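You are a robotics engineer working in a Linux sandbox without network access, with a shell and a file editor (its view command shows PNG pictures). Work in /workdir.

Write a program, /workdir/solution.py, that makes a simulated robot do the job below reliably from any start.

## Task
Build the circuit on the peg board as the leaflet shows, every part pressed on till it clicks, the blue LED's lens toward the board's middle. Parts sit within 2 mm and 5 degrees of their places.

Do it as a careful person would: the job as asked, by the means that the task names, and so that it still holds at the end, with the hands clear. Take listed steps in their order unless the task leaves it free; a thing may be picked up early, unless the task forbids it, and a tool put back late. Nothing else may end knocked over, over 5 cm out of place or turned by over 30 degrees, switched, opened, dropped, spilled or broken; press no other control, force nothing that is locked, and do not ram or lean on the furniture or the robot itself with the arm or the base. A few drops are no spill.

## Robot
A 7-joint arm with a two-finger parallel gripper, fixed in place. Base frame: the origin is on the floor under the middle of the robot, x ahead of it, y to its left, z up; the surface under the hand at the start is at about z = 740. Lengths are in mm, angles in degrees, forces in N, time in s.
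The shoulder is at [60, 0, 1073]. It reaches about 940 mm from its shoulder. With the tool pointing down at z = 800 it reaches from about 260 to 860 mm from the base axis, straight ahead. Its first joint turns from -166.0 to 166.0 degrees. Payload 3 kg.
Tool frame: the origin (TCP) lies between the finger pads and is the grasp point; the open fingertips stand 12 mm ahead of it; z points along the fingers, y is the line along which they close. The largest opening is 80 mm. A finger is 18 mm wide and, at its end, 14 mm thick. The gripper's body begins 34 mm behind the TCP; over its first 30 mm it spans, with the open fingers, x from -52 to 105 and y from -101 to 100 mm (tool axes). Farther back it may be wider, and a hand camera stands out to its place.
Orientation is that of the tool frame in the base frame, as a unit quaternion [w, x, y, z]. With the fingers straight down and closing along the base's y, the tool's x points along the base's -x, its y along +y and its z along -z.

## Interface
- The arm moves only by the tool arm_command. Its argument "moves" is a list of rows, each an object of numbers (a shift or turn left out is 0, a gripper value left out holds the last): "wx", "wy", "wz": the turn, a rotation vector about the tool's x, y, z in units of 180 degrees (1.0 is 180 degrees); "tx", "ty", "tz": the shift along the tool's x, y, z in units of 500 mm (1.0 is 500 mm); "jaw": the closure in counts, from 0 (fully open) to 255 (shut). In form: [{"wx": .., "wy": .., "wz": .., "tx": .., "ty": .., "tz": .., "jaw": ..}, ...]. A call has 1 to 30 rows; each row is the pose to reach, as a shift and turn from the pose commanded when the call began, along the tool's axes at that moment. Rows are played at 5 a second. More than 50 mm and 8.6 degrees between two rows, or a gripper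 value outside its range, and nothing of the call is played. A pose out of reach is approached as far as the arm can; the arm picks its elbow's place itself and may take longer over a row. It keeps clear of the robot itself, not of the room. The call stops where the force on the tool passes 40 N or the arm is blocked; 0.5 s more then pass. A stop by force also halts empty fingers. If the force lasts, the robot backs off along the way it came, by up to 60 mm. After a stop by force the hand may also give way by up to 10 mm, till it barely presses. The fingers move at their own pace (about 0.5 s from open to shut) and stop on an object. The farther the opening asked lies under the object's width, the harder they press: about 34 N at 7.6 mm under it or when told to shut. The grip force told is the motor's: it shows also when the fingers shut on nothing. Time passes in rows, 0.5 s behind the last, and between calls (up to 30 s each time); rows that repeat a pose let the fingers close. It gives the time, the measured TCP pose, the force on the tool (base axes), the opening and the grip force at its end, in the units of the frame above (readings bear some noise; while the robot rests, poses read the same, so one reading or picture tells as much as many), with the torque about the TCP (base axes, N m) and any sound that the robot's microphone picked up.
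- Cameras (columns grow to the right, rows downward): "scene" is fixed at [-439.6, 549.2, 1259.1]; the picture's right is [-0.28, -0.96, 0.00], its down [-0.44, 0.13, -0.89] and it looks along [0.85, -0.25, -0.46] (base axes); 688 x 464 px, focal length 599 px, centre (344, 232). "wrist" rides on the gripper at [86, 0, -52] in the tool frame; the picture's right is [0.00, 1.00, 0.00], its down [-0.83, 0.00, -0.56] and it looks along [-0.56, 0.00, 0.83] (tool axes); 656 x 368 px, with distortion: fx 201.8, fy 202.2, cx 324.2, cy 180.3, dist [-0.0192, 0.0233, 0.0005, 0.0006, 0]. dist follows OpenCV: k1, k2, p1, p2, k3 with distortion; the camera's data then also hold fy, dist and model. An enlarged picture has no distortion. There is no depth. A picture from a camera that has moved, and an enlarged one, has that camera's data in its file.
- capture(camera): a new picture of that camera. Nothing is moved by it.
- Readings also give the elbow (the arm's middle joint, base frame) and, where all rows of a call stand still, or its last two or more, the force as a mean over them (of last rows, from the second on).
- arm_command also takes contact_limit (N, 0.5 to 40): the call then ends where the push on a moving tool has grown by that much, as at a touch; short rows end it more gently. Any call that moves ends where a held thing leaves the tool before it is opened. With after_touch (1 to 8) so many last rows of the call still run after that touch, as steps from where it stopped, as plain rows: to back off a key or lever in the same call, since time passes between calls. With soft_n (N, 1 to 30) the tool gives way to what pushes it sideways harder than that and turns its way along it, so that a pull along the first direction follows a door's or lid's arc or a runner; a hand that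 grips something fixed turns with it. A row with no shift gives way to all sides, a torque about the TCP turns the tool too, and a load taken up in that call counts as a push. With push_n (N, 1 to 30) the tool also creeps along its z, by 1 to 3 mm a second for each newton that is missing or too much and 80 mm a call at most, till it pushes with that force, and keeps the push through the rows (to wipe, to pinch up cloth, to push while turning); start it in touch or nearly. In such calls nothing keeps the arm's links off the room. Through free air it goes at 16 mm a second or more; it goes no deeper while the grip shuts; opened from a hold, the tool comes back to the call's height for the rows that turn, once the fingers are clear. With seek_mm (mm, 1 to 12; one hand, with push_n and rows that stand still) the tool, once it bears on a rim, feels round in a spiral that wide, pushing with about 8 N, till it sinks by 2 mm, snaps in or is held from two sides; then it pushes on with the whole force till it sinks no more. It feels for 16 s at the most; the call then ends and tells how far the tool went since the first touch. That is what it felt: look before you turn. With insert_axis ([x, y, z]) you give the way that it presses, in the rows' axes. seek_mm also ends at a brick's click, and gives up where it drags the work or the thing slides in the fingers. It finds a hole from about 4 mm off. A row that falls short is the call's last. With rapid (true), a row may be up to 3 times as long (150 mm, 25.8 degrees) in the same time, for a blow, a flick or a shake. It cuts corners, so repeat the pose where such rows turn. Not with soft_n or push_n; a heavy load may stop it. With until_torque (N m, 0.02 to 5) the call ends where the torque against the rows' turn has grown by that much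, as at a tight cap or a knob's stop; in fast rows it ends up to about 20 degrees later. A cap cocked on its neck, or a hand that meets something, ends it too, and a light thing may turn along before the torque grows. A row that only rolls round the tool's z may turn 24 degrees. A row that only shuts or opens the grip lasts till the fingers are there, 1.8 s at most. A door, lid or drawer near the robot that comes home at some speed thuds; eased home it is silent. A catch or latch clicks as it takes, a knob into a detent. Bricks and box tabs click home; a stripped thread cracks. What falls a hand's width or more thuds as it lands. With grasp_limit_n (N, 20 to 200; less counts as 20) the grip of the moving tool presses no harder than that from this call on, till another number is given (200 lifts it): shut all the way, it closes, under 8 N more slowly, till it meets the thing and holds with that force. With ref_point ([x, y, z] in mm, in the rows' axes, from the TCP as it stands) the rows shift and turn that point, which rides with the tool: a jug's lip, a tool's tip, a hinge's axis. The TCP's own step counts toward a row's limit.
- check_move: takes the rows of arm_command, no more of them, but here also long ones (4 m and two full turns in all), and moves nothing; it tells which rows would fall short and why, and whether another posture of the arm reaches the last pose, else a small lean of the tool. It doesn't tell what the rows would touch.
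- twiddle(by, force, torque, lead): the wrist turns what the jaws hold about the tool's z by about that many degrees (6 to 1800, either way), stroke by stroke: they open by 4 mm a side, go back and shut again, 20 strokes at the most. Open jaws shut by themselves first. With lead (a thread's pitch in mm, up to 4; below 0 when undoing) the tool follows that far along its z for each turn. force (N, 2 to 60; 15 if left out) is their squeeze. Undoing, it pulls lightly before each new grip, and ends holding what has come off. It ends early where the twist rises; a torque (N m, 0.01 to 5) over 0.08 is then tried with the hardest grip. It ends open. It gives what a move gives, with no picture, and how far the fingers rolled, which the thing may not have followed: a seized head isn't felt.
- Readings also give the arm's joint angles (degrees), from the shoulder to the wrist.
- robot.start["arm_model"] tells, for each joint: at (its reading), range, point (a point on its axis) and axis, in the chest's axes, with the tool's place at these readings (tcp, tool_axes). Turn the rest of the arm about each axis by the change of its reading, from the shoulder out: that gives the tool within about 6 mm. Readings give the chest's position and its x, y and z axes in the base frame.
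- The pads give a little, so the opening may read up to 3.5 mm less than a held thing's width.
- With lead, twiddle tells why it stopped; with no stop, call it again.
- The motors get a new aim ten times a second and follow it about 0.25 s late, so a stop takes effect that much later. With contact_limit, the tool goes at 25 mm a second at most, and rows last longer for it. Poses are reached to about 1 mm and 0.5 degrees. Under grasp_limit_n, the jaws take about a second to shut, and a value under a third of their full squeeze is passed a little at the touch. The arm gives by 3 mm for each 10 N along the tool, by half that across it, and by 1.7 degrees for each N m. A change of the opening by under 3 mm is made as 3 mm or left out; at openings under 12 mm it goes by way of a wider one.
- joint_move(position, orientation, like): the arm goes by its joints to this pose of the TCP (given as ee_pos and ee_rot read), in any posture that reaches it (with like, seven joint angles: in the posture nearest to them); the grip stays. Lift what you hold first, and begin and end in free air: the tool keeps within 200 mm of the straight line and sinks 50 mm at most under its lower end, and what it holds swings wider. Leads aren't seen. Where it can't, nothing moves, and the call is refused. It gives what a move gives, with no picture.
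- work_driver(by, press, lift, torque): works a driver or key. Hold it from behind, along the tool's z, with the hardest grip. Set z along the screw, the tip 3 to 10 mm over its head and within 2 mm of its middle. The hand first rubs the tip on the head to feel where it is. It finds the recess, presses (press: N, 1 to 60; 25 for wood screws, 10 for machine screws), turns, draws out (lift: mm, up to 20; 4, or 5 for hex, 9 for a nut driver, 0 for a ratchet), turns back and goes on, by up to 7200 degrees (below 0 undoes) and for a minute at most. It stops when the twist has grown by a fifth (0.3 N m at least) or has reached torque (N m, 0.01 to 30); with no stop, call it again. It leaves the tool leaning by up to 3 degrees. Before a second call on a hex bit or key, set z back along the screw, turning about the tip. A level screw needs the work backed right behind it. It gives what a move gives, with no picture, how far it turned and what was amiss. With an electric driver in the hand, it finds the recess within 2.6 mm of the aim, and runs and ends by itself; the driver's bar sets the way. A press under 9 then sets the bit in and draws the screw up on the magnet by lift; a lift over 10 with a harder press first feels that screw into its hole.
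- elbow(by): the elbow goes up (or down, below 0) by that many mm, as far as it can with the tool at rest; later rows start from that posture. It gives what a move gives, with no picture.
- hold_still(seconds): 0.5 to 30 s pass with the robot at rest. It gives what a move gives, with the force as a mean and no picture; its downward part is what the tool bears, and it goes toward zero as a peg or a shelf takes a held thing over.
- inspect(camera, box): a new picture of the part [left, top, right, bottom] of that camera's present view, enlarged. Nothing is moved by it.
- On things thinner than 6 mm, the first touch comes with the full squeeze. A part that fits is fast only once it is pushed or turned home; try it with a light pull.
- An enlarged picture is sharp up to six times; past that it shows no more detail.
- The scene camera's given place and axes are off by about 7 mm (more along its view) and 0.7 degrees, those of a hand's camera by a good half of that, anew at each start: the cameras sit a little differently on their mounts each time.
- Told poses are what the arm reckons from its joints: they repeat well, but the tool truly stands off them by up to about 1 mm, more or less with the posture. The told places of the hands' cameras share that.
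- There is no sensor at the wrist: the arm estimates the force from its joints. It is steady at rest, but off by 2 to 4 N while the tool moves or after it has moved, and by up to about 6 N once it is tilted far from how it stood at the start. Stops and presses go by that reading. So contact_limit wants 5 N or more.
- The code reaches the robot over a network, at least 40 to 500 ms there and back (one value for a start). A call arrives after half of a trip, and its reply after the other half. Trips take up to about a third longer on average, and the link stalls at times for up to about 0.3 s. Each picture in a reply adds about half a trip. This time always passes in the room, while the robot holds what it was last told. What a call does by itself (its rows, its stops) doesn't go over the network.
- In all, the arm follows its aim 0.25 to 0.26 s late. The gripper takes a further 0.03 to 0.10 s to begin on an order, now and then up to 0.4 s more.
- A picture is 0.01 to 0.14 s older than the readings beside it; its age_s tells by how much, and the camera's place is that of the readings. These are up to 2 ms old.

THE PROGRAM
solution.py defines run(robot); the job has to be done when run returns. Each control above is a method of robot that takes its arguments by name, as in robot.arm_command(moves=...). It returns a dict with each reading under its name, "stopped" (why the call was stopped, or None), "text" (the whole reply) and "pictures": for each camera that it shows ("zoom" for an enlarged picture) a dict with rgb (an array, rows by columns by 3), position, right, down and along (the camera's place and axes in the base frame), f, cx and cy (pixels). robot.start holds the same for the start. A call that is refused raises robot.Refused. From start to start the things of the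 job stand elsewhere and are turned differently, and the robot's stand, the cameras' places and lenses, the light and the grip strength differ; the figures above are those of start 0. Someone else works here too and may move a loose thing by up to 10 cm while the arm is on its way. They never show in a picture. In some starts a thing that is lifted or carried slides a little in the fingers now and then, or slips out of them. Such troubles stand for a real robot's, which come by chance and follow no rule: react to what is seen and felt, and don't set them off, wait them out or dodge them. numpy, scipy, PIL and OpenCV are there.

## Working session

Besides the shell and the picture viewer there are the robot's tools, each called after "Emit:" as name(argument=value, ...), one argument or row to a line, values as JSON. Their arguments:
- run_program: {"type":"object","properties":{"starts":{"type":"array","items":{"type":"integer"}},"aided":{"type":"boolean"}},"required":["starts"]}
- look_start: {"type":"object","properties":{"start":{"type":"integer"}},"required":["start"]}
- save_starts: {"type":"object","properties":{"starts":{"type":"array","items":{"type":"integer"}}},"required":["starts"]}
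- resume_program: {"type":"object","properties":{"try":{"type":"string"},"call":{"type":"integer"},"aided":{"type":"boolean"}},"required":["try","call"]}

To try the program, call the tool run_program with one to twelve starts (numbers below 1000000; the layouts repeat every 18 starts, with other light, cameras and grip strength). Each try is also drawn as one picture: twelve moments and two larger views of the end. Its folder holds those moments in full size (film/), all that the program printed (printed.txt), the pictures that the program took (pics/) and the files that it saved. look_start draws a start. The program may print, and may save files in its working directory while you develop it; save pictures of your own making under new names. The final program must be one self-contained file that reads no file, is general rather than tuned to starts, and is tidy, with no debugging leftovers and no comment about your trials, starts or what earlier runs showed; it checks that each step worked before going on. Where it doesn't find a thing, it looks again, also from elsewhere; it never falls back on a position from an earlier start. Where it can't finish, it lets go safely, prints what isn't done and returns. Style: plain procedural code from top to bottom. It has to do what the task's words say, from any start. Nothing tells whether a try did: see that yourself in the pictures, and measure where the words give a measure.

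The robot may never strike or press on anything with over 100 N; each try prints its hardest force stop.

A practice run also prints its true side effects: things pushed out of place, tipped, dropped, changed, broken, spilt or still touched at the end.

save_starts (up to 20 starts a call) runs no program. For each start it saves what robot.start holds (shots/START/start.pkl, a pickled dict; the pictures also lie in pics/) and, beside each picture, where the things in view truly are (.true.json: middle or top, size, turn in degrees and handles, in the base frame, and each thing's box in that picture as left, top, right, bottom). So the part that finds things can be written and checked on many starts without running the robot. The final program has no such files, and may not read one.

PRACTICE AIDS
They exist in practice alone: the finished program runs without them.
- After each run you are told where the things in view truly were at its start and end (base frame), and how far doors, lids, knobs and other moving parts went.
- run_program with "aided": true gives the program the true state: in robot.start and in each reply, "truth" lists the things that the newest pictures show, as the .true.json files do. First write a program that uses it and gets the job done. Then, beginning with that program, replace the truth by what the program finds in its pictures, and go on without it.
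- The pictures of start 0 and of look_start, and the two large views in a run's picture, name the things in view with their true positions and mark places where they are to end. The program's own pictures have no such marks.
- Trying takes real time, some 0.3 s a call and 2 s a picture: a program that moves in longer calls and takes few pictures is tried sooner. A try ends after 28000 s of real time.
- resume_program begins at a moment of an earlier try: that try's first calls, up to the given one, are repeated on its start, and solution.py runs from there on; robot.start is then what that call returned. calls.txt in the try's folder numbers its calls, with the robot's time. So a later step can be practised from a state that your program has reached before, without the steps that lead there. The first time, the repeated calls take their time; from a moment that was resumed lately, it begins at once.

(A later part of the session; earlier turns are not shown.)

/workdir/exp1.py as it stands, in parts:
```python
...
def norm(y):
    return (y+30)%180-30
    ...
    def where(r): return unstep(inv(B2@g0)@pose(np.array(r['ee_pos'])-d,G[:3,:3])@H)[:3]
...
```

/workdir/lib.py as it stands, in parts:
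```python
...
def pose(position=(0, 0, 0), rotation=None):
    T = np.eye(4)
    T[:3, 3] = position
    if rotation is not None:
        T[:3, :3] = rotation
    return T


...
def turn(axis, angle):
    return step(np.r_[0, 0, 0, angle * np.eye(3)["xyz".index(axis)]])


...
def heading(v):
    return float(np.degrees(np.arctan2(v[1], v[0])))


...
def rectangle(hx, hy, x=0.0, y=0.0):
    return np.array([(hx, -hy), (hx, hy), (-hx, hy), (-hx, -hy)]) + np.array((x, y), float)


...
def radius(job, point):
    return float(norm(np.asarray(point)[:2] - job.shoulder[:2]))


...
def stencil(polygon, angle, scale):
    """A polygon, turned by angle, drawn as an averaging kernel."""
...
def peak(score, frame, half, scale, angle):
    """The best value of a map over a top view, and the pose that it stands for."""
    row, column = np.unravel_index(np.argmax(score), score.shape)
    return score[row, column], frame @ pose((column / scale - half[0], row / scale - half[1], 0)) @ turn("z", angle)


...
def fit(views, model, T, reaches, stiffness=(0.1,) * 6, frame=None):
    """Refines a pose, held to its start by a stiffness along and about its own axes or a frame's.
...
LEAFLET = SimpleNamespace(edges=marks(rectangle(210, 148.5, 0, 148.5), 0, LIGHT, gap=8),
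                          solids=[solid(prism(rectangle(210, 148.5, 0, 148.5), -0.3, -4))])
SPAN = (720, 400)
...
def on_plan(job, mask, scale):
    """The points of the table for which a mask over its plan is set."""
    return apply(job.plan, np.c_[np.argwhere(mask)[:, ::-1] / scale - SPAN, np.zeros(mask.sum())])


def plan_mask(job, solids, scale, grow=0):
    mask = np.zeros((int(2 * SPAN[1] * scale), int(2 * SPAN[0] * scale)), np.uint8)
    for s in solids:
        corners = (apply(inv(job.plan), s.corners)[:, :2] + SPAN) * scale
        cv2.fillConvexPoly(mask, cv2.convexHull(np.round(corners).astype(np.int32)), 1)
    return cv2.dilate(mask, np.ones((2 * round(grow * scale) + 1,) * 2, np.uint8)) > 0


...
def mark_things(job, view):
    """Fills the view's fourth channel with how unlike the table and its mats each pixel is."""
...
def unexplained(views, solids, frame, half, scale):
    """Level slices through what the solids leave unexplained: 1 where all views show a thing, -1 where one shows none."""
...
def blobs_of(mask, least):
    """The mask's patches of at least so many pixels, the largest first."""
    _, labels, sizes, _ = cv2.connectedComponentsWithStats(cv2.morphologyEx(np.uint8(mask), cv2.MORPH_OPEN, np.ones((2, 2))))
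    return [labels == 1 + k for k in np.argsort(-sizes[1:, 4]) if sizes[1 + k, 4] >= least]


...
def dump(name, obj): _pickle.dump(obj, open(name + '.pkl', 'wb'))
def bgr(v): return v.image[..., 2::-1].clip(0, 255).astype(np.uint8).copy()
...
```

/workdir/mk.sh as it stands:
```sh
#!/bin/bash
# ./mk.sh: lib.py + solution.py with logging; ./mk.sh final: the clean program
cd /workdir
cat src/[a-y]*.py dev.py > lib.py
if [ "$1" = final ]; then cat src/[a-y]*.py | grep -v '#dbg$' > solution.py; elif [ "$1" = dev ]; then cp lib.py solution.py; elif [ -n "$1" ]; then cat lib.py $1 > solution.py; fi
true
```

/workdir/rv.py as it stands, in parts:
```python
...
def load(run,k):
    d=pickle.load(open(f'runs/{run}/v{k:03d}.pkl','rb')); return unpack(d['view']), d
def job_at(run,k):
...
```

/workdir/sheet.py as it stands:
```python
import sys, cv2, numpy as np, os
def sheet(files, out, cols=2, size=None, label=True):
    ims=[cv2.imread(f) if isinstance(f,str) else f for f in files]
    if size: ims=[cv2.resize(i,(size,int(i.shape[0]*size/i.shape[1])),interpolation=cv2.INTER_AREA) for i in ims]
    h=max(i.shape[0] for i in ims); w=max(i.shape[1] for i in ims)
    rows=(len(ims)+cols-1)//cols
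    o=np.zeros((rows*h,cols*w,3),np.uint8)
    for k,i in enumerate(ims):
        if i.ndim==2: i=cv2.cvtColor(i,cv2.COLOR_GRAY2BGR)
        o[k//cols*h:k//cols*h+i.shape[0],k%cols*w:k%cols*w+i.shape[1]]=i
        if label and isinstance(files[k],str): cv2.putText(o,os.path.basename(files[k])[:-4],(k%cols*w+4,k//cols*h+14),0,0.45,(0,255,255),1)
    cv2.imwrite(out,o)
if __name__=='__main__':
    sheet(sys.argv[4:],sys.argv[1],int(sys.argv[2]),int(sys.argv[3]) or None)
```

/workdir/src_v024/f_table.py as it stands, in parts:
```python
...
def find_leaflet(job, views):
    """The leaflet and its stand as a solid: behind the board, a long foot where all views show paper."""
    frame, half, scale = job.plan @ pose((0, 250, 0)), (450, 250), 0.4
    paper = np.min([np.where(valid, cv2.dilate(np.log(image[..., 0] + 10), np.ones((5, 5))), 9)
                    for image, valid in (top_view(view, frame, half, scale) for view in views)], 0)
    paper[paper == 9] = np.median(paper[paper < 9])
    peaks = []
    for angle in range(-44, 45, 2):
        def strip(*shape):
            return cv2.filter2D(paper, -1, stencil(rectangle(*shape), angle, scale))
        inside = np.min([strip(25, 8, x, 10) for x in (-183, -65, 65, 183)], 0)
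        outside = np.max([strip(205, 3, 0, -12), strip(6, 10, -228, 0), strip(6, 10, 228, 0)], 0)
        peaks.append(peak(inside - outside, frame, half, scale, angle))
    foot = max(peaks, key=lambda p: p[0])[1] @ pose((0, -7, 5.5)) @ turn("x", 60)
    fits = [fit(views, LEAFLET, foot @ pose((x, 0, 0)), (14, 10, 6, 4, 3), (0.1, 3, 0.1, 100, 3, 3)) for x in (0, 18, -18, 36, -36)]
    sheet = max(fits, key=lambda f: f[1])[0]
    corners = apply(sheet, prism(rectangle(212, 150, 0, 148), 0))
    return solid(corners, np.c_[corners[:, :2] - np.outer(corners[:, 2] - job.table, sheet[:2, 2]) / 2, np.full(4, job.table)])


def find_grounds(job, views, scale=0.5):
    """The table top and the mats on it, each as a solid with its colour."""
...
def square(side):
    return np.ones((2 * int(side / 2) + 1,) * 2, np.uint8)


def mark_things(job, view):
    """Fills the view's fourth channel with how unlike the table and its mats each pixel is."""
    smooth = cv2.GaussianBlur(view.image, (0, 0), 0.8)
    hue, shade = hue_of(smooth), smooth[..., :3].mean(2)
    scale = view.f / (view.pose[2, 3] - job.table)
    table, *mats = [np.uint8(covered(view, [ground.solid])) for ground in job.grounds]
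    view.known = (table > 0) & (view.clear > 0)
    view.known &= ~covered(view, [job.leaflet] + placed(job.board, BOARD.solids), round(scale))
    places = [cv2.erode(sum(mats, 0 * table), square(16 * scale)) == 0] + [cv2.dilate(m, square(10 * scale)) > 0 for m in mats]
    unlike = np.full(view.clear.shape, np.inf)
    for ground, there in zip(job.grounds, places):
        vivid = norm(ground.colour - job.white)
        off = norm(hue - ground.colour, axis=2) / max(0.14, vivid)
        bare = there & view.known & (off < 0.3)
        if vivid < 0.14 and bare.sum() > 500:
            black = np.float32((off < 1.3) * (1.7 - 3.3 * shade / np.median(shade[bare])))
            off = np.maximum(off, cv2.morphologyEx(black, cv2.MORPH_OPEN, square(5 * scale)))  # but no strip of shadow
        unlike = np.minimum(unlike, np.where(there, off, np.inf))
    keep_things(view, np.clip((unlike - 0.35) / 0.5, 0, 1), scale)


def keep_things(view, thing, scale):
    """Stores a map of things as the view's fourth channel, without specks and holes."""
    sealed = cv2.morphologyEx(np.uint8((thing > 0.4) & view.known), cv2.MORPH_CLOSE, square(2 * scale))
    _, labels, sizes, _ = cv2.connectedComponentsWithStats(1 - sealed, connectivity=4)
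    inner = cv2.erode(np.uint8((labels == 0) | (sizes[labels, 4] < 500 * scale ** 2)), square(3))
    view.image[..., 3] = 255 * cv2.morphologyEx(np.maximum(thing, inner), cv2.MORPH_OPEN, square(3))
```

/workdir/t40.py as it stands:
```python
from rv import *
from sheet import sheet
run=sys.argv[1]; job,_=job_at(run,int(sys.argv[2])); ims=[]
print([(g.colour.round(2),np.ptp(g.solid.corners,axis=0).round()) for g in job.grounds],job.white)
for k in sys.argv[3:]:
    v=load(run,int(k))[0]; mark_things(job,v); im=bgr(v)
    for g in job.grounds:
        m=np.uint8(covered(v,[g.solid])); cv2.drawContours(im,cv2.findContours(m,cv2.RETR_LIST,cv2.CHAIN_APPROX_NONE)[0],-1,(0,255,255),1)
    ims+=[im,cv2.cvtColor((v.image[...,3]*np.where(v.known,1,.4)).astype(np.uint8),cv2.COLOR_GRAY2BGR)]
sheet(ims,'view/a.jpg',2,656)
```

```bash
cd /workdir && cut -c1-200 runs/027_start24/log.txt | grep -v -E "^[0-9]+ (board|  check|  in hand|press|  truth|elbow|unwind)" | tail -95
```

```text
2583 gripped 11.8 43.1 [-0.18  0.    7.32]
2625 == transfer two-stud link [179. 544. 750.] tilt 156 [1. 0. 0.] [ 0.   0.  -2.1] 51.2 cost 32.8 lean 10
2631 hover 0.75 [-0.45 -0.06 -1.01]
2641 gripped 41.0 42.5 [ 1.26  0.   11.83]
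2644 landing [144.02 562.03 756.13] tilt 96 lean 50
2653 set down True None 41.0 [0.17 0.47 0.08] [ 46.  49.  25. 105.  32.  56.  41.]
2670 search 413 ref 408
2671 searched board [] strays 0
2700 stock 3 of 4 clutter 0 grounds 3 lacking {'two-stud link': 1, 'resistor': 1, 'capacitor': 1}
2704 == transfer overturned module [595. 250. 751.] tilt 166 [1. 0. 0.] [ 0.   0.  -2.1] 80 cost 40.7 lean 50
2712 hover 1.0 [-0.09  0.07  0.07]
2716 gripped 77.1 42.9 [-7.46 -0.    9.31]
2719 landing [607.34 269.86 758.98] tilt 83 lean 33
2732 set down True None 77.1 [ 0.14 -0.46 -0.54] [  12.   40.   18.  115.   94.    8. -129.]
2750 search 425 ref 408
2750 searched board [] strays 0
2778 stock 3 of 4 clutter 0 grounds 3 lacking {'two-stud link': 1, 'resistor': 1, 'capacitor': 1}
2779 == transfer overturned module [608. 272. 760.] tilt 89 [1. 0. 0.] [ 0.   0.  -2.1] 80 cost 16.3 lean 20
2791 hover 0.9 [-0.49 -0.01 -0.  ]
2798 gripped 76.8 43.2 [-1.28 -0.    8.39]
2801 landing [617.4  282.3  755.97] tilt 21 lean 49
2806 STOP stopped in row 15: the held thing left the tool; the commanded pose is [611.93 284.19 823.27] [ 0.11  1.18 -0.38] [-0.2  2.1  2.1] 20 snap
2806 travel stopped in row 15: the held thing left the tool; the command [611.93 284.19 823.27] for [612.72 285.09 776.47] from [611.93 276.89 822.93] 0 [  0.11   1.18  -0.38  -1.8  -10.3  -19.68] [ 3
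2806 set down False stopped in row 15: the held thing left the tool; t 0.0 [ 45.51   1.12 -40.31] [ 35.  33.  -2. 114. -67.  38. -78.]
2815 search 435 ref 408
2815 searched board [] strays 0
2845 stock 3 of 4 clutter 0 grounds 3 lacking {'two-stud link': 1, 'resistor': 1, 'capacitor': 1}
2848 == transfer overturned module [572. 259. 751.] tilt 179 [1. 0. 0.] [ 0.   0.  -2.1] 80 cost 51.3 lean 44
2859 hover 1.0 [ 0.31 -0.16 -0.09]
2873 gripped 76.8 42.8 [-4.47  0.   11.72]
2875 landing [607.34 269.86 765.  ] tilt 98 lean 37
2885 set down True None 76.8 [-0.32 -0.86 -0.18] [  30.   60.  -11.   69.   19.   88. -161.]
2902 search 447 ref 408
2902 searched board [] strays 0
2928 stock 3 of 4 clutter 0 grounds 3 lacking {'two-stud link': 1, 'resistor': 1, 'capacitor': 1}
2928 == transfer overturned module [606. 270. 759.] tilt 90 [1. 0. 0.] [ 0.   0.  -2.1] 80 cost 16.3 lean 20
2934 hover 0.98 [ 0.94 -0.03 -0.01]
2946 gripped 77.1 42.7 [-0.79 -0.    8.28]
2948 landing [607.34 269.86 756.09] tilt 21 lean 49
2957 set down True None 77.1 [ 0.26  0.75 -0.14] [ 22.  71.  -4.  52.  21. 104.  18.]
2976 search 459 ref 408
2976 searched board [] strays 0
3001 stock 3 of 4 clutter 0 grounds 3 lacking {'two-stud link': 1, 'capacitor': 1}
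3001 == direct resistor T9-V9 [610. 271. 755.] 0.0 31.2
3008 hover 1.0 [-0.32 -0.17  0.01]
3017 gripped 21.3 43.0 [0.14 0.   6.88]
3062 == transfer overturned module [736.  99. 746.] tilt 180 [1. 0. 0.] [ 0.   0.  -2.1] 80 cost 47.2 lean 27
3073 hover 0.91 [ 0.03  0.78 -0.39]
3087 gripped 76.8 42.4 [-2.26 -0.   12.85]
3090 landing [637.   204.74 772.39] tilt 96 lean 58
3107 set down True None 76.8 [ 0.02 -0.33 -0.45] [ 48.  51. -16.  96. -46.  66. -22.]
3129 search 475 ref 470
3129 searched board [] strays 0
3160 stock 2 of 3 clutter 0 grounds 3 lacking {'two-stud link': 1, 'capacitor': 1}
3161 == transfer overturned module [640. 206. 759.] tilt 90 [1. 0. 0.] [ 0.   0.  -2.1] 80 cost 16.3 lean 20
3165 hover 1.0 [ 0.02 -0.05  0.  ]
3176 gripped 77.1 42.5 [-1.11  0.    9.06]
3178 landing [637.   204.74 755.98] tilt 21 lean 49
3186 set down True None 77.1 [ 0.4  -0.37  0.03] [ 37.  52.  -7.  91. -41.  68. -38.]
3206 search 487 ref 470
3206 searched board [] strays 0
3220 stock 2 of 3 clutter 0 grounds 3 lacking {'two-stud link': 1}
3220 == no plan ['two-stud link T2-U2']
3228 search 492 ref 470
3228 searched board [] strays 0
3242 stock 2 of 3 clutter 0 grounds 3 lacking {'two-stud link': 1}
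3242 == no plan ['two-stud link T2-U2']
3249 search 497 ref 470
3249 searched board [] strays 0
3264 stock 2 of 3 clutter 0 grounds 3 lacking {'two-stud link': 1}
3264 == no plan ['two-stud link T2-U2']
3270 search 502 ref 470
3270 searched board [] strays 0
3283 stock 2 of 3 clutter 0 grounds 3 lacking {'two-stud link': 1}
3283 == no plan ['two-stud link T2-U2']
3290 search 507 ref 470
3290 searched board [] strays 0
3301 stock 2 of 3 clutter 0 grounds 3 lacking {'two-stud link': 1}
3301 == no plan ['two-stud link T2-U2']
3309 search 512 ref 470
3309 searched board [] strays 0
3323 stock 2 of 3 clutter 0 grounds 3 lacking {'two-stud link': 1}
3323 == no plan ['two-stud link T2-U2']
3330 search 517 ref 470
3330 searched board [] strays 0
3342 stock 2 of 3 clutter 0 grounds 3 lacking {'two-stud link': 1}
3342 == no plan ['two-stud link T2-U2']
3351 search 522 ref 470
3351 searched board [] strays 0
3363 stock 2 of 3 clutter 0 grounds 3 lacking {'two-stud link': 1}
3363 == no plan ['two-stud link T2-U2']
3370 search 527 ref 470
3370 searched board [] strays 0
3381 stock 2 of 3 clutter 0 grounds 3 lacking {'two-stud link': 1}
3381 TODO ['two-stud link T2-U2', 'capacitor R5-R7', 'capacitor T7-T9']
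```

```bash
cd /workdir && python rv.py 027_start24 408 418; tail -12 runs/027_start24/scans.txt | cut -c1-60,150-400 | head -4; python t40.py 027_start24 420 410 411 415 416 417
```

```text
408 n 20 t 2368 f 395 [368. 479. 956.] 4 15
409 n 20 t 2370 f 394 [454. 395. 956.] 4 15
410 n 20 t 2378 f 1200 [173. 545. 789.] 3 16
411 n 20 t 2407 f 496 [206. 605. 827.] 3 16
412 n 20 t 2410 f 497 [ 98. 621. 827.] 3 16
413 n 20 t 2414 f 280 [371. 480. 956.] 3 16
414 n 20 t 2416 f 280 [455. 395. 955.] 3 16
415 n 20 t 2419 f 205 [ 369.  382. 1140.] 3 16
416 n 20 t 2423 f 205 [ 172.  550. 1070.] 3 16
417 n 20 t 2429 f 205 [ 573.  225. 1071.] 3 16
418 n 20 t 2434 f 430 [668. 220. 832.] 1 16
(432, 2, [[1.0, 0.0, 0.0, 736.377], [0.0, 1.0, 0.0, 99.407], [('overturned module', 180)])
(440, 2, [[1.0, 0.0, 0.0, 575.558], [0.0, 1.0, 0.0, 259.765], [('overturned module', 179)])
(442, 2, [[1.0, 0.0, 0.0, 737.039], [0.0, 1.0, 0.0, 99.564], [('overturned module', 180)])
(445, 2, [[1.0, 0.0, 0.0, 607.343], [0.0, 1.0, 0.0, 269.859], [])
[(array([0.85, 1.  , 1.15], dtype=float32), array([1362., 1269.,   20.])), (array([1.04, 1.02, 0.94], dtype=float32), array([376., 375.,  20.])), (array([0.84, 1.19, 0.97], dtype=float32), array([354., 351.,  20.]))] [1.02 1.   0.97]
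```

View /workdir/view/a.jpg

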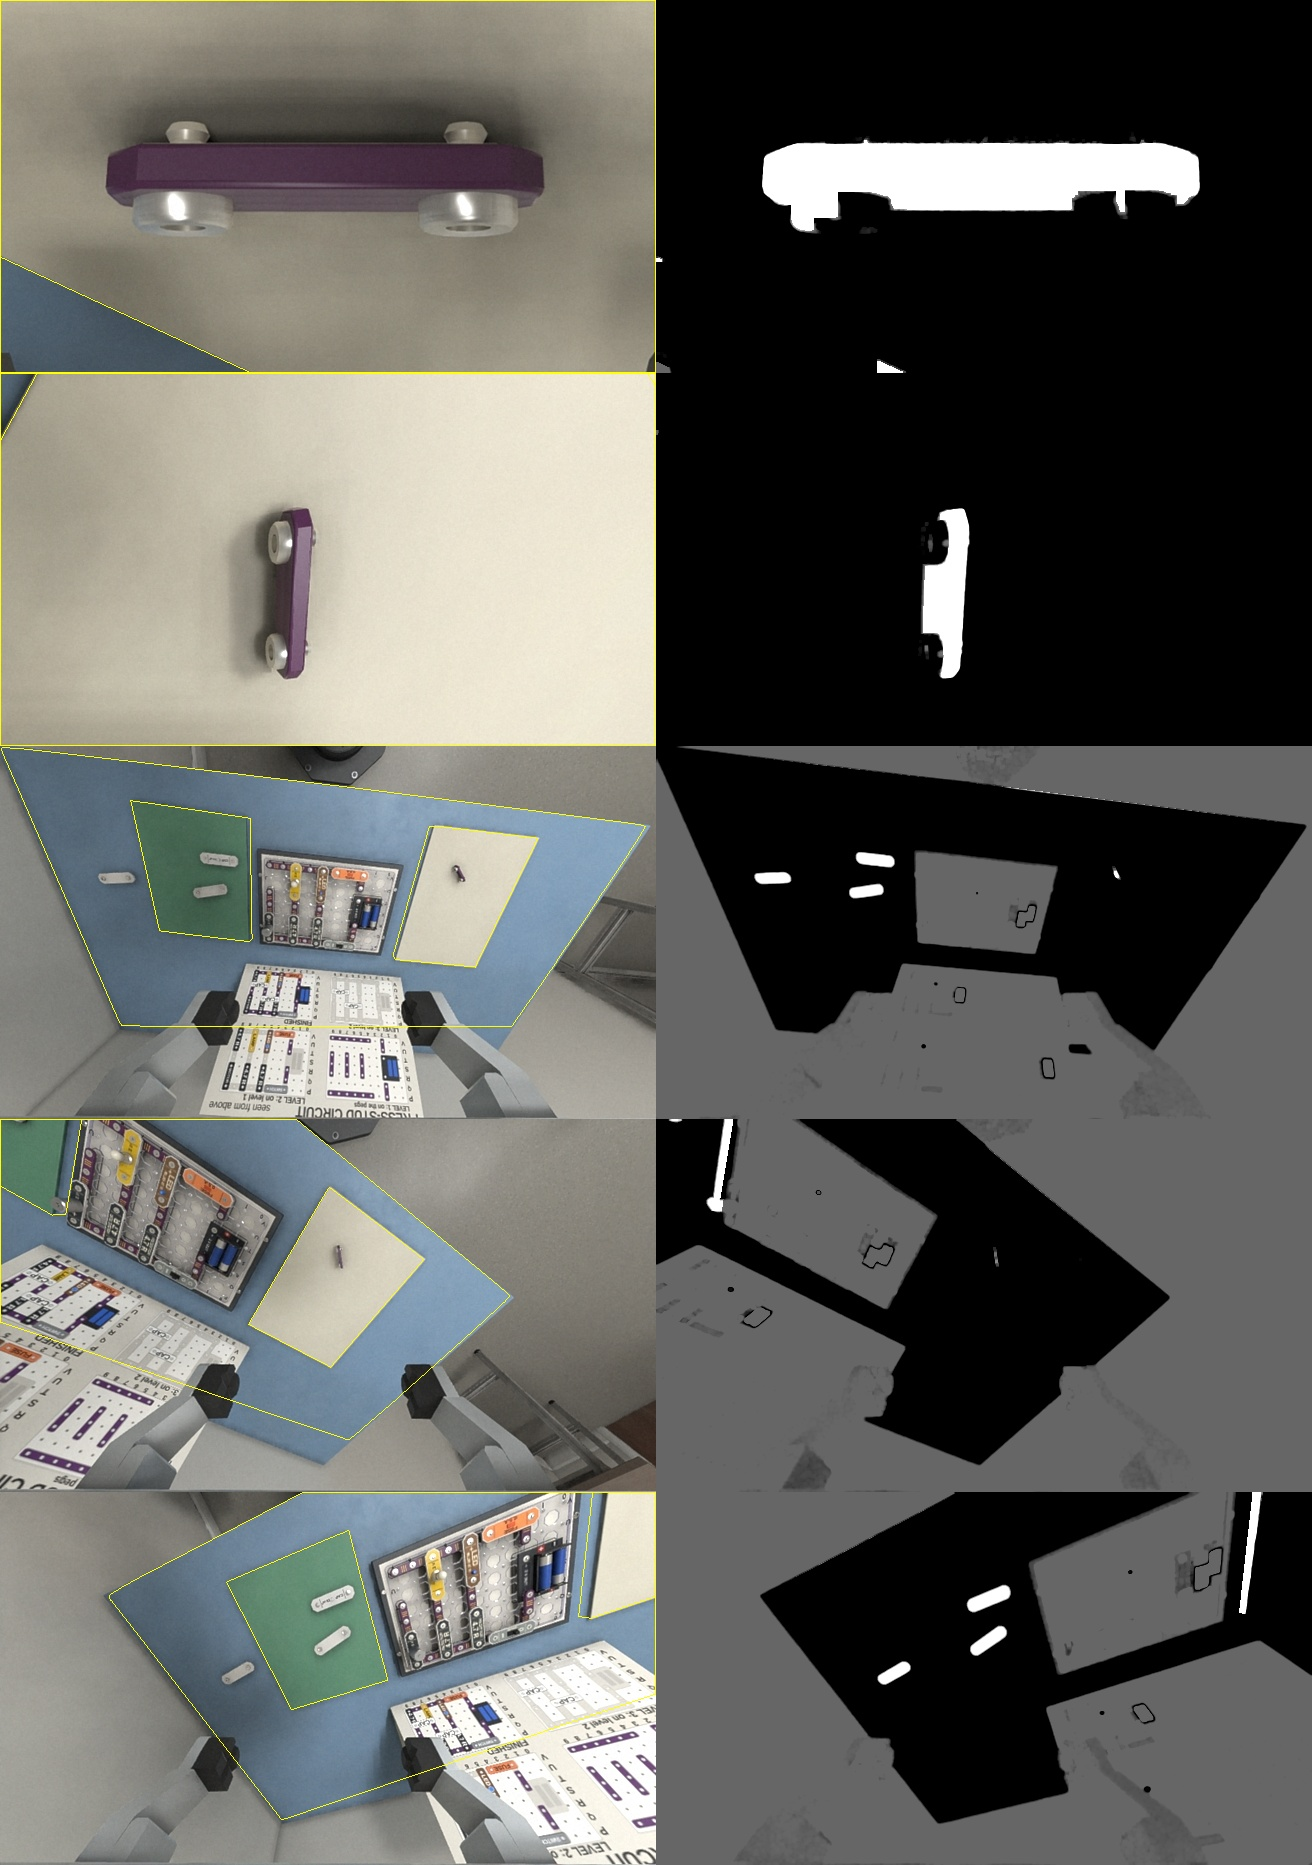

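```bash
cd /workdir && cat > wide.py <<'E'
from rv import *
import os
def triples():
    out=[]
    for r in sorted(os.listdir('runs')):
        if r<'015': continue
        fs=sorted(glob.glob(f'runs/{r}/v*.pkl')); hi=[]
        for f in fs:
            d=pickle.load(open(f,'rb')); v=d['view']
            hi.append(v['f']<230 and v['tool'][2,3]>1000 and 'plan' in d['state'])
        k=0
        while k<len(hi)-3:
            if all(hi[k:k+3]): out.append((r,int(fs[k][-7:-4]))); k+=3
            else: k+=1
    return out
if __name__=='__main__':
    T=triples(); pickle.dump(T,open('triples.pkl','wb')); print(len(T))
    from collections import Counter
    print(Counter(int(r.split('start')[1])%18 for r,_ in T))
E
time python wide.py
cat > t42.py <<'E'
from rv import *
T=pickle.load(open('triples.pkl','rb')); res={}
for r,k in T:
    try: d=load(r,k+3)[1]
    except Exception: continue
    if 'leaflet' not in d['state']: continue
    c=d['state']['leaflet'].corners; foot=c[c[:,2]<750][:,:2]; top=c[c[:,2]>900][:,:2]
    res.setdefault(int(r.split('start')[1])%18,[]).append((r,k,top.mean(0) if len(top) else np.zeros(2),c[:,2].max(),len(d['state']['grounds'])))
for s in sorted(res):
    m=np.median([x[2] for x in res[s]],0); print(s,len(res[s]),m.round(),[(x[0],x[1],round(norm(x[2]-m)),x[4]) for x in res[s] if norm(x[2]-m)>10 or x[4]!=3])
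E
python t42.py
```

```text
221
Counter({6: 47, 3: 33, 13: 32, 10: 21, 17: 18, 9: 14, 11: 11, 1: 10, 8: 10, 2: 6, 4: 6, 12: 4, 14: 4, 7: 2, 16: 2, 15: 1})
1 10 [881.  46.] []
2 6 [706. 644.] []
3 33 [923.  45.] [('021_start21', 8, 14, 3), ('021_start21', 150, 14, 3), ('021_start21', 158, 15, 3), ('021_start21', 166, 15, 3), ('021_start21', 174, 14, 3), ('021_start21', 182, 13, 3), ('021_start21', 190, 14, 3), ('021_start21', 198, 13, 3), ('021_start21', 206, 13, 3), ('027_start21', 8, 460, 3)]
4 6 [616. 748.] []
6 47 [640. 686.] [('015_start6', 8, 1, 2), ('015_start6', 66, 1, 2), ('015_start6', 73, 1, 2), ('015_start6', 80, 1, 2), ('015_start6', 87, 1, 2), ('015_start6', 94, 1, 2)]
7 2 [761. 667.] []
8 10 [699. 603.] []
9 14 [575. 755.] []
10 21 [671. 588.] []
11 11 [624. 710.] []
12 4 [553. 763.] []
13 32 [678. 663.] []
14 4 [626. 681.] []
15 1 [653. 721.] []
16 2 [677. 748.] []
17 18 [736. 747.] []
real	0m14.619s
user	0m2.078s
sys	0m2.543s
```

```bash
cd /workdir && cat > t43.py <<'E'
from rv import *
from sheet import sheet
import time
def leaf(job, views, show=False):
    frame, half, scale = job.plan @ pose((0, 250, 0)), (450, 250), 0.4
    paper = np.min([np.where(valid, cv2.dilate(np.log(image[..., 0] + 10), np.ones((5, 5))), 9)
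                    for image, valid in (top_view(view, frame, half, scale) for view in views)], 0)
    paper[paper == 9] = np.median(paper[paper < 9])
    peaks = []
    for angle in range(-44, 45, 2):
        def strip(*shape):
            return cv2.filter2D(paper, -1, stencil(rectangle(*shape), angle, scale))
        inside = np.min([strip(25, 8, x, 10) for x in (-183, -65, 65, 183)], 0)
        outside = np.max([strip(205, 3, 0, -12), strip(6, 10, -228, 0), strip(6, 10, 228, 0)], 0)
        peaks.append(peak(inside - outside, frame, half, scale, angle))
    peaks.sort(key=lambda p:-p[0])
    out=[]
    for s,P in peaks[:6]:
        foot = P @ pose((0, -7, 5.5)) @ turn("x", 60)
        fits = [fit(views, LEAFLET, foot @ pose((x, 0, 0)), (14, 10, 6, 4, 3), (0.1, 3, 0.1, 100, 3, 3)) for x in (0, 18, -18, 36, -36)]
        F,sh=max(fits, key=lambda f: f[1]); q=inv(job.plan)@F
        out.append((round(float(s),2),round(sh,2),q[:2,3].round().tolist(),round(heading(q[:3,0]))))
    return out,paper
if __name__=='__main__':
    ims=[]
    for a in sys.argv[1:]:
        r,k=a.split(':'); k=int(k); job,_=job_at(r,k+2); V=[load(r,j)[0] for j in (k,k+1,k+2)]
        t=time.time(); o,p=leaf(job,V); print(a,o,time.time()-t)
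        ims+=[bgr(v) for v in V]+[cv2.cvtColor(cv2.normalize(p,None,0,255,cv2.NORM_MINMAX).astype(np.uint8),cv2.COLOR_GRAY2BGR)]
    sheet(ims,'view/a.jpg',2,656)
E
python t43.py 027_start21:8 021_start21:8
```

```text
027_start21:8 [(0.46, np.float64(0.14), [426.0, 17.0], 0), (0.46, np.float64(0.85), [-22.0, 205.0], -15), (0.43, np.float64(0.77), [-22.0, 207.0], -16), (0.4, np.float64(0.19), [425.0, 10.0], -2), (0.4, np.float64(0.72), [-23.0, 207.0], -16), (0.4, np.float64(0.77), [-22.0, 204.0], -14)] 1.8118422031402588
021_start21:8 [(0.45, np.float64(0.9), [-21.0, 207.0], -15), (0.45, np.float64(0.14), [431.0, 17.0], 0), (0.42, np.float64(0.76), [-22.0, 207.0], -16), (0.4, np.float64(0.8), [-24.0, 207.0], -16), (0.39, np.float64(0.71), [-21.0, 204.0], -14), (0.37, np.float64(0.17), [426.0, 10.0], -2)] 1.7941563129425049
```

View /workdir/view/a.jpg

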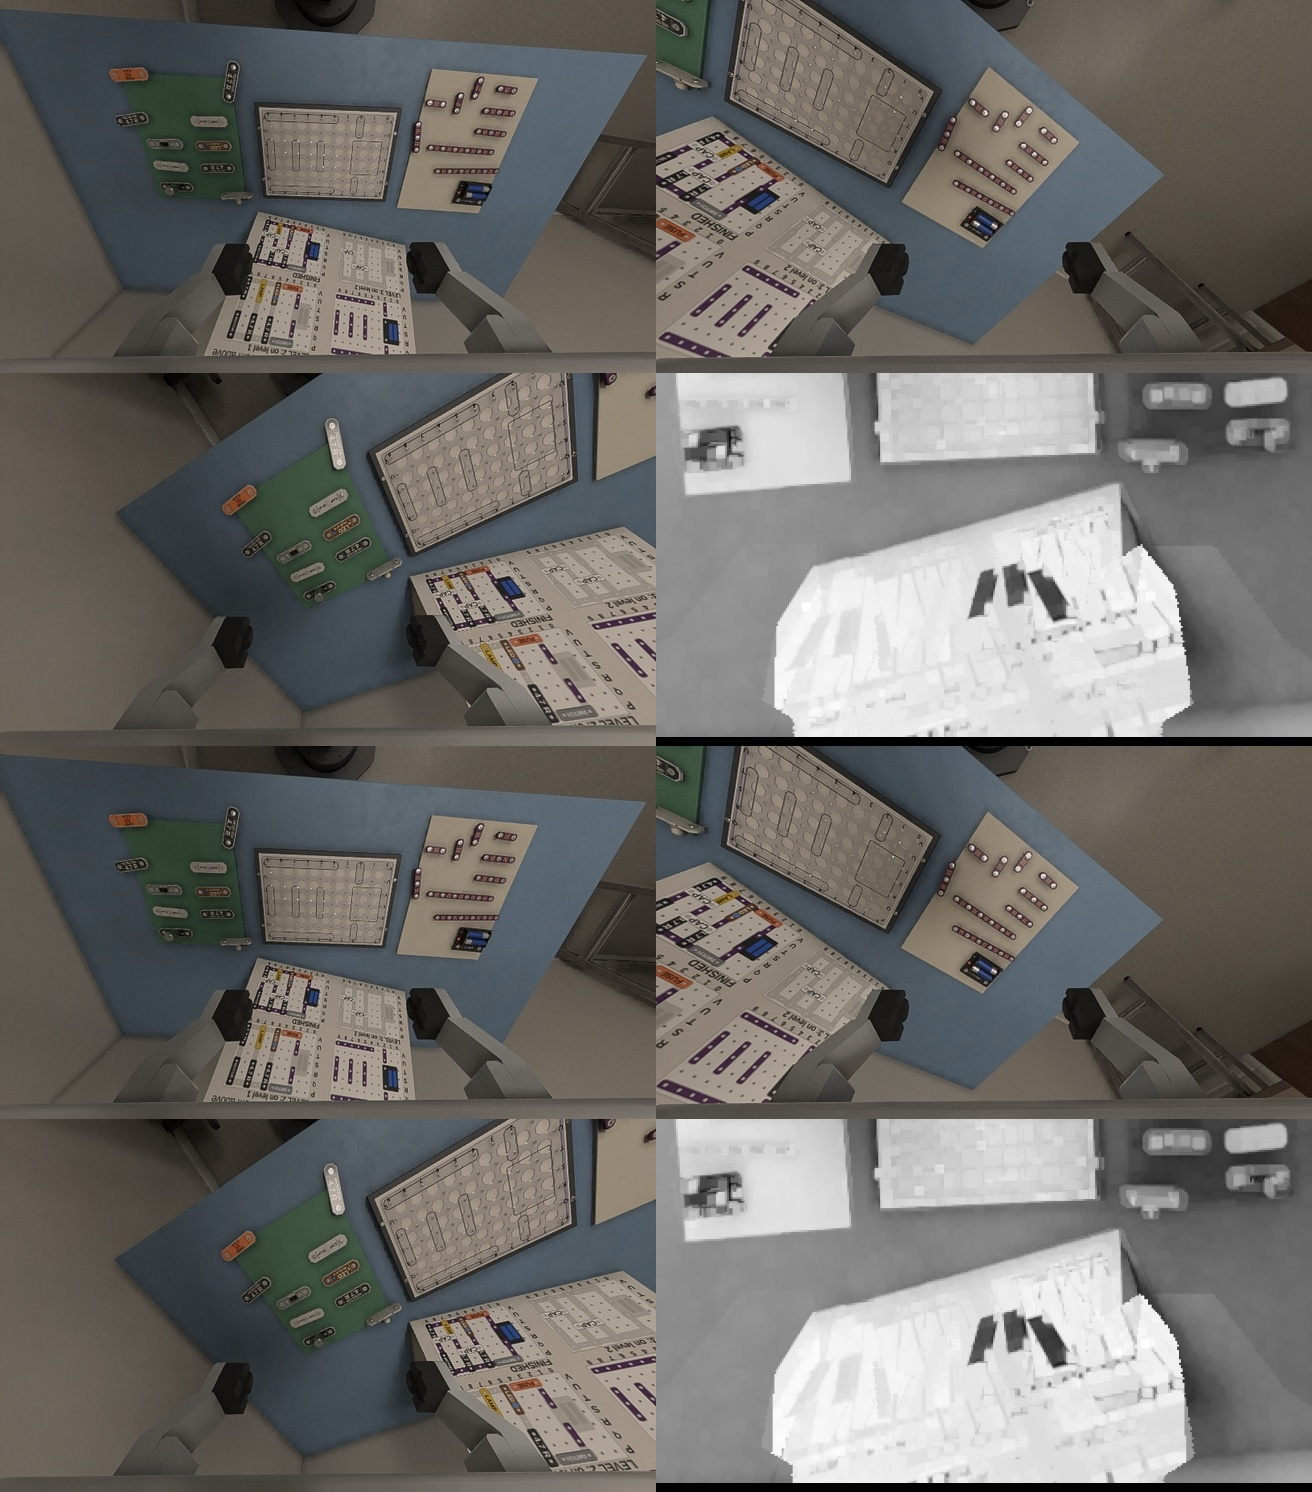

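```bash
cd /workdir && rm -rf src_v027 && cp -r src src_v027 && python - <<'E'
import re
def sub(f,a,b,n=1):
    s=open(f).read(); assert s.count(a)>=1,(f,a); open(f,'w').write(s.replace(a,b) if n==0 else s.replace(a,b,n))
f='src/f_table.py'
sub(f,'''            return cv2.filter2D(paper, -1, stencil(rectangle(*shape), angle, scale))''',
'''            return cv2.filter2D(paper, -1, stencil(rectangle(*shape), angle, scale), borderType=cv2.BORDER_REPLICATE)''')
sub(f,'''    foot = max(peaks, key=lambda p: p[0])[1] @ pose((0, -7, 5.5)) @ turn("x", 60)
    fits = [fit(views, LEAFLET, foot @ pose((x, 0, 0)), (14, 10, 6, 4, 3), (0.1, 3, 0.1, 100, 3, 3)) for x in (0, 18, -18, 36, -36)]
    sheet = max(fits, key=lambda f: f[1])[0]
''','''    starts = [foot @ pose((x, -7, 5.5)) @ turn("x", 60)
              for _, foot in sorted(peaks, key=lambda p: -p[0])[:6] for x in (0, 18, -18, 36, -36)]
    sheet, _ = max((fit(views, LEAFLET, T, (14, 10, 6, 4, 3), (0.1, 3, 0.1, 100, 3, 3)) for T in starts), key=lambda f: f[1])
''')
sub(f,'''cv2.morphologyEx(black, cv2.MORPH_OPEN, square(5 * scale)))''','''cv2.morphologyEx(black, cv2.MORPH_OPEN, square(5 * scale - 1.5)))''')
sub(f,'''cv2.MORPH_OPEN, square(3))''','''cv2.MORPH_OPEN, square(min(3, 2 * scale)))''')
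sub(f,'''    return np.ones((2 * int(side / 2) + 1,) * 2, np.uint8)''','''    return np.ones((2 * int(side / 2) + 1,) * 2, np.uint8)''')
E
./mk.sh; cat > t44.py <<'E'
from rv import *
import time
T=pickle.load(open('triples.pkl','rb')); part=int(sys.argv[1]); out=[]
for i,(r,k) in enumerate(T):
    if i%2!=part: continue
    job,_=job_at(r,k+2); V=[load(r,j)[0] for j in (k,k+1,k+2)]
    job.leaflet=find_leaflet(job,V); job.grounds=find_grounds(job,V)
    c=job.leaflet.corners; top=c[c[:,2]>900][:,:2].mean(0)
    out.append((r,k,top,len(job.grounds),job.leaflet,job.grounds,job.white))
pickle.dump(out,open(f'leaf{part}.pkl','wb'))
E
export OMP_NUM_THREADS=1 OPENBLAS_NUM_THREADS=1; time (python t44.py 0 & python t44.py 1; wait); python - <<'E'
from rv import *
res={}
for x in pickle.load(open('leaf0.pkl','rb'))+pickle.load(open('leaf1.pkl','rb')): res.setdefault(int(x[0].split('start')[1])%18,[]).append(x)
for s in sorted(res):
    m=np.median([x[2] for x in res[s]],0); print(s,len(res[s]),m.round(),[(x[0],x[1],round(norm(x[2]-m)),x[3]) for x in res[s] if norm(x[2]-m)>7 or x[3]!=3])
E
```

```text
1 10 [880.  46.] []
2 6 [706. 644.] []
3 33 [923.  45.] [('021_start21', 8, 14, 3), ('021_start21', 158, 14, 3), ('021_start21', 174, 14, 3), ('021_start21', 190, 13, 3), ('021_start21', 206, 13, 3), ('021_start21', 150, 14, 3), ('021_start21', 166, 14, 3), ('021_start21', 182, 14, 3), ('021_start21', 198, 13, 3), ('027_start21', 8, 16, 3)]
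4 6 [616. 747.] []
6 47 [640. 686.] []
7 2 [761. 667.] []
8 10 [698. 603.] []
9 14 [573. 757.] []
10 21 [669. 588.] []
11 11 [624. 710.] []
12 4 [552. 763.] []
13 32 [679. 664.] []
14 4 [626. 681.] []
15 1 [653. 721.] []
16 2 [677. 748.] []
17 18 [736. 747.] []
real	3m54.895s
user	7m39.221s
sys	0m2.408s
```

```bash
cd /workdir && cat src_v027/[a-y]*.py dev.py > libold.py && cat > t45.py <<'E'
from rv import *
import libold, lib
def patches(L,job,views,scale=0.5):
    for v in views: L.mark_things(job,v)
    table = cv2.erode(np.uint8(plan_mask(job, [job.grounds[0].solid], scale)), square(16 * scale)) > 0
    table &= ~plan_mask(job, [job.leaflet], scale, 6)
    shown = L.unexplained(views, [], job.plan, SPAN, scale)[:3].max(0) > 0
    shown &= table
    shown = cv2.morphologyEx(np.uint8(shown), cv2.MORPH_CLOSE, square(10 * scale))
    P=[on_plan(job, blob, scale) for blob in L.blobs_of(shown, (120 if L is libold else int(sys.argv[2])) * scale ** 2)]
    return [p for p in P if radius(job, p.mean(0)) < 950]
part=int(sys.argv[1])
for r,k,top,n,leaf,grounds,white in pickle.load(open(f'leaf{part}.pkl','rb')):
    job,_=job_at(r,k+2); job.leaflet,job.grounds,job.white=leaf,grounds,white
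    A=patches(libold,job,[load(r,j)[0] for j in (k,k+1,k+2)]); B=patches(lib,job,[load(r,j)[0] for j in (k,k+1,k+2)])
    def far(p,Q): return all(norm(q[:,:2]-p.mean(0)[:2],axis=1).min()>15 for q in Q)
    new=[(p.mean(0)[:2].round().astype(int).tolist(),4*len(p)) for p in B if far(p,A)]; gone=[(p.mean(0)[:2].round().astype(int).tolist(),4*len(p)) for p in A if far(p,B)]
    if new or gone: print(r,k,len(A),len(B),'new',new,'gone',gone)
E
export OMP_NUM_THREADS=1 OPENBLAS_NUM_THREADS=1; time (python t45.py 0 120 > o0.txt & python t45.py 1 120 > o1.txt; wait); cat o0.txt o1.txt | sort | cut -c1-200
```

```text
015_start2 121 3 5 new [([210, 826], 156), ([241, 798], 120)] gone []
015_start9 132 4 5 new [([225, 809], 152)] gone []
015_start9 138 4 5 new [([225, 809], 144)] gone []
015_start9 144 4 5 new [([222, 813], 120)] gone []
015_start9 154 3 4 new [([226, 808], 180)] gone []
015_start9 175 1 2 new [([227, 809], 204)] gone []
015_start9 78 13 14 new [([220, 814], 212)] gone []
021_start21 150 3 6 new [([692, 422], 164), ([690, 323], 136), ([691, 374], 124)] gone []
021_start21 174 3 4 new [([690, 338], 136)] gone []
021_start21 182 3 4 new [([691, 386], 260)] gone []
021_start21 190 3 4 new [([693, 429], 172)] gone []
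021_start25 8 21 22 new [([293, 803], 168)] gone []
021_start29 161 3 4 new [([215, 808], 492)] gone []
023_start30 122 7 8 new [([177, 862], 132)] gone []
023_start30 8 20 21 new [([209, 830], 176)] gone []
023_start31 84 13 14 new [([355, 694], 216)] gone []
024_start27 174 4 6 new [([209, 825], 1268), ([261, 775], 168)] gone []
024_start27 191 2 3 new [([226, 809], 692)] gone []
024_start27 91 13 14 new [([239, 797], 608)] gone []
024_start31 100 12 13 new [([271, 546], 300)] gone []
024_start31 107 13 14 new [([384, 668], 144)] gone []
024_start31 118 12 13 new [([270, 545], 300)] gone []
024_start31 136 12 13 new [([270, 546], 336)] gone []
024_start31 143 12 13 new [([270, 546], 408)] gone []
024_start31 150 12 13 new [([271, 546], 324)] gone []
024_start31 93 12 14 new [([271, 546], 396), ([394, 655], 136)] gone []
024_start35 111 8 9 new [([277, 904], 156)] gone []
024_start35 156 6 7 new [([280, 901], 128)] gone []
024_start35 220 5 6 new [([280, 903], 120)] gone []
024_start35 299 3 5 new [([342, 833], 284), ([285, 893], 124)] gone []
024_start35 308 3 4 new [([278, 904], 136)] gone []
024_start35 317 3 4 new [([295, 884], 124)] gone []
026_start26 163 13 14 new [([270, 791], 412)] gone []
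026_start29 158 9 10 new [([169, 848], 120)] gone []
026_start29 192 10 10 new [([183, 832], 1064)] gone []
026_start30 148 7 8 new [([214, 827], 528)] gone []
027_start21 120 20 21 new [([693, 426], 128)] gone []
027_start21 234 13 14 new [([691, 379], 132)] gone []
027_start21 252 13 14 new [([690, 350], 136)] gone []
027_start21 320 11 13 new [([692, 428], 188), ([691, 377], 184)] gone []
027_start21 368 6 8 new [([692, 424], 140), ([691, 376], 124)] gone []
027_start21 384 6 7 new [([690, 379], 120)] gone []
027_start21 404 5 8 new [([692, 384], 164), ([690, 336], 152), ([692, 433], 152)] gone []
027_start21 426 4 5 new [([691, 356], 128)] gone []
027_start21 442 4 5 new [([691, 354], 124)] gone []
027_start21 456 4 5 new [([691, 353], 132)] gone []
027_start21 496 1 2 new [([691, 402], 120)] gone []
027_start21 514 1 2 new [([691, 390], 336)] gone []
027_start24 504 2 4 new [([234, 806], 292), ([149, 567], 156)] gone []
027_start24 509 2 4 new [([250, 787], 1512), ([149, 566], 132)] gone []
027_start24 514 2 3 new [([149, 565], 196)] gone []
027_start24 519 2 3 new [([149, 564], 136)] gone []
027_start24 524 2 4 new [([240, 802], 144), ([149, 564], 120)] gone []
027_start28 206 6 8 new [([225, 743], 148), ([348, 620], 120)] gone []
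027_start28 224 5 6 new [([248, 720], 152)] gone []
027_start28 319 4 5 new [([151, 382], 144)] gone []
027_start28 355 4 5 new [([583, 326], 176)] gone []
027_start28 62 20 21 new [([283, 684], 200)] gone []
027_start28 72 20 21 new [([280, 687], 228)] gone []
027_start28 84 20 21 new [([286, 682], 240)] gone []
027_start31 109 19 20 new [([708, 144], 164)] gone []
027_start31 170 12 14 new [([283, 554], 368), ([352, 698], 124)] gone []
027_start31 189 12 13 new [([707, 145], 124)] gone []
027_start31 291 3 4 new [([356, 696], 156)] gone []
027_start31 302 2 5 new [([356, 694], 216), ([400, 648], 192), ([311, 744], 132)] gone []
027_start31 307 2 3 new [([389, 659], 132)] gone []
027_start31 317 2 3 new [([404, 646], 168)] gone []
027_start31 327 2 3 new [([319, 733], 148)] gone []
027_start31 75 20 21 new [([356, 693], 360)] gone []
027_start31 97 20 21 new [([757, 136], 120)] gone []
real	1m19.449s
user	2m28.539s
sys	0m6.185s
```

```bash
cd /workdir && cp src_v027/f_table.py /tmp/f_old.py && python - <<'E'
def sub(f,a,b,n=1):
    s=open(f).read(); assert s.count(a)>=1,(f,a); open(f,'w').write(s.replace(a,b) if n==0 else s.replace(a,b,n))
f='src/f_table.py'
sub(f,'square(5 * scale - 1.5)','square(5 * scale)')
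sub(f,'square(min(3, 2 * scale))','square(3)')
E
./mk.sh; cat rs.py t30.py; python t30.py 027_start24:411; python rs.py 027_start24:411
```

```text
"""replay of scans: python rs.py RUN k1 k2 ... (first view of each pair)"""
from rv import *
import lib
from sheet import sheet
def centre(v,z):
    h,w=v.clear.shape; d=v.pose[:3,:3]@np.r_[(np.array([w,h])/2-v.centre)/v.f,1]; return v.pose[:3,3]+d*(z-v.pose[2,3])/d[2]
def pair(run,k):
    job,a=job_at(run,k); b,_=load(run,k+1); V=[a,b]
    for v in V: mark_things(job,v)
    return job,V,(centre(a,job.table+10)+centre(b,job.table+10))/2
def replay(run,k,half=(75,100)):
    job,V,t=pair(run,k); n=len(job.loose)
    lib.look_from_two_sides=lambda *a: V
    lib.scan(job,t,np.array(half,float))
    return job,V,job.loose[n:]
def show(V,parts):
    ims=[]
    for v in V:
        im=bgr(v)
        for p in parts:
            overlay(v,p.kind,p.pose,im); cv2.putText(im,p.kind.name[:6],tuple(int(x) for x in pixels(v,p.pose[:3,3])),0,.5,(0,255,255),1)
        ims.append(im)
    return ims
if __name__=='__main__':
    ims=[]
    for a in sys.argv[1:]:
        run,k=a.split(':'); job,V,new=replay(run,int(k)); print(a,[(p.kind.name,p.pose[:3,3].round().tolist(),round(tilt_of(p.pose))) for p in new]); ims+=show(V,new)
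    sheet(ims,'view/a.jpg',2,656)
from rs import *
run,k=sys.argv[1].split(':')
job,V,t=pair(run,int(k))
frame=pose((*t[:2],job.table)); half=np.full(2,85.)
sl=unexplained(V,solids_of(job.loose),frame,half,.5)
blob=blobs_of(sl[:3].max(0)>0,37)[int(sys.argv[2]) if len(sys.argv)>2 else 0]
G=guesses(sl,cv2.dilate(np.uint8(blob),square(3))>0,frame,half,.5)
R=[]
for kind,T0 in G:
    T=fit(V,kind.contour,T0,(7,4,2),(0.1,0.1,0.3,0.2,0.5,0.1))[0]
    for name,re in (('a',(2,1,.6)),('b',(4,2,1,.6))):
        T2=fit(V,kind,T,re)[0]; a,s=agreement(V,kind,T2,.6)
        R.append((2*a-s,a,s,name,kind,T2,round(tilt_of(T0)),round(tilt_of(T)),agreement(V,kind.print,T2,.6)))
R.sort(key=lambda r:-r[0])
for r in R[:8]: print(r[:4],r[4].name,r[5][:3,3].round(1),r[6:],round(tilt_of(r[5])),(apply(r[5],r[4].corners)[:,2].min()-job.table).round(1))
ims=[overlay(v,R[0][4],R[0][5]) for v in V]+[cv2.cvtColor(v.image[...,3].astype(np.uint8),cv2.COLOR_GRAY2BGR) for v in V]
sheet(ims,'view/a.jpg',2,656)
(-22, 55, 132, 'b') overturned module [145.6 580.9 750.2] (90, 96, (12, 24)) 99 -2.1
(-26, 53, 132, 'a') overturned module [145.5 580.9 750.2] (90, 96, (12, 24)) 99 -2.0
(-62, 32, 126, 'b') overturned module [149.3 580.6 750.3] (90, 85, (0, 24)) 83 -2.5
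(-66, 32, 130, 'a') overturned module [148.7 580.5 750.2] (90, 85, (0, 24)) 86 -2.1
(-75, 85, 245, 'b') lamp [143.4 580.7 754.5] (100, 96, (45, 104)) 99 0.7
(-83, 78, 239, 'b') motor [143.3 581.  754.7] (100, 95, (39, 99)) 99 0.0
(-85, 77, 239, 'a') motor [143.3 581.  754.7] (100, 95, (40, 99)) 99 0.1
(-97, 75, 247, 'a') lamp [144.4 580.8 752.3] (100, 96, (44, 104)) 99 -1.0
027_start24:411 []
```

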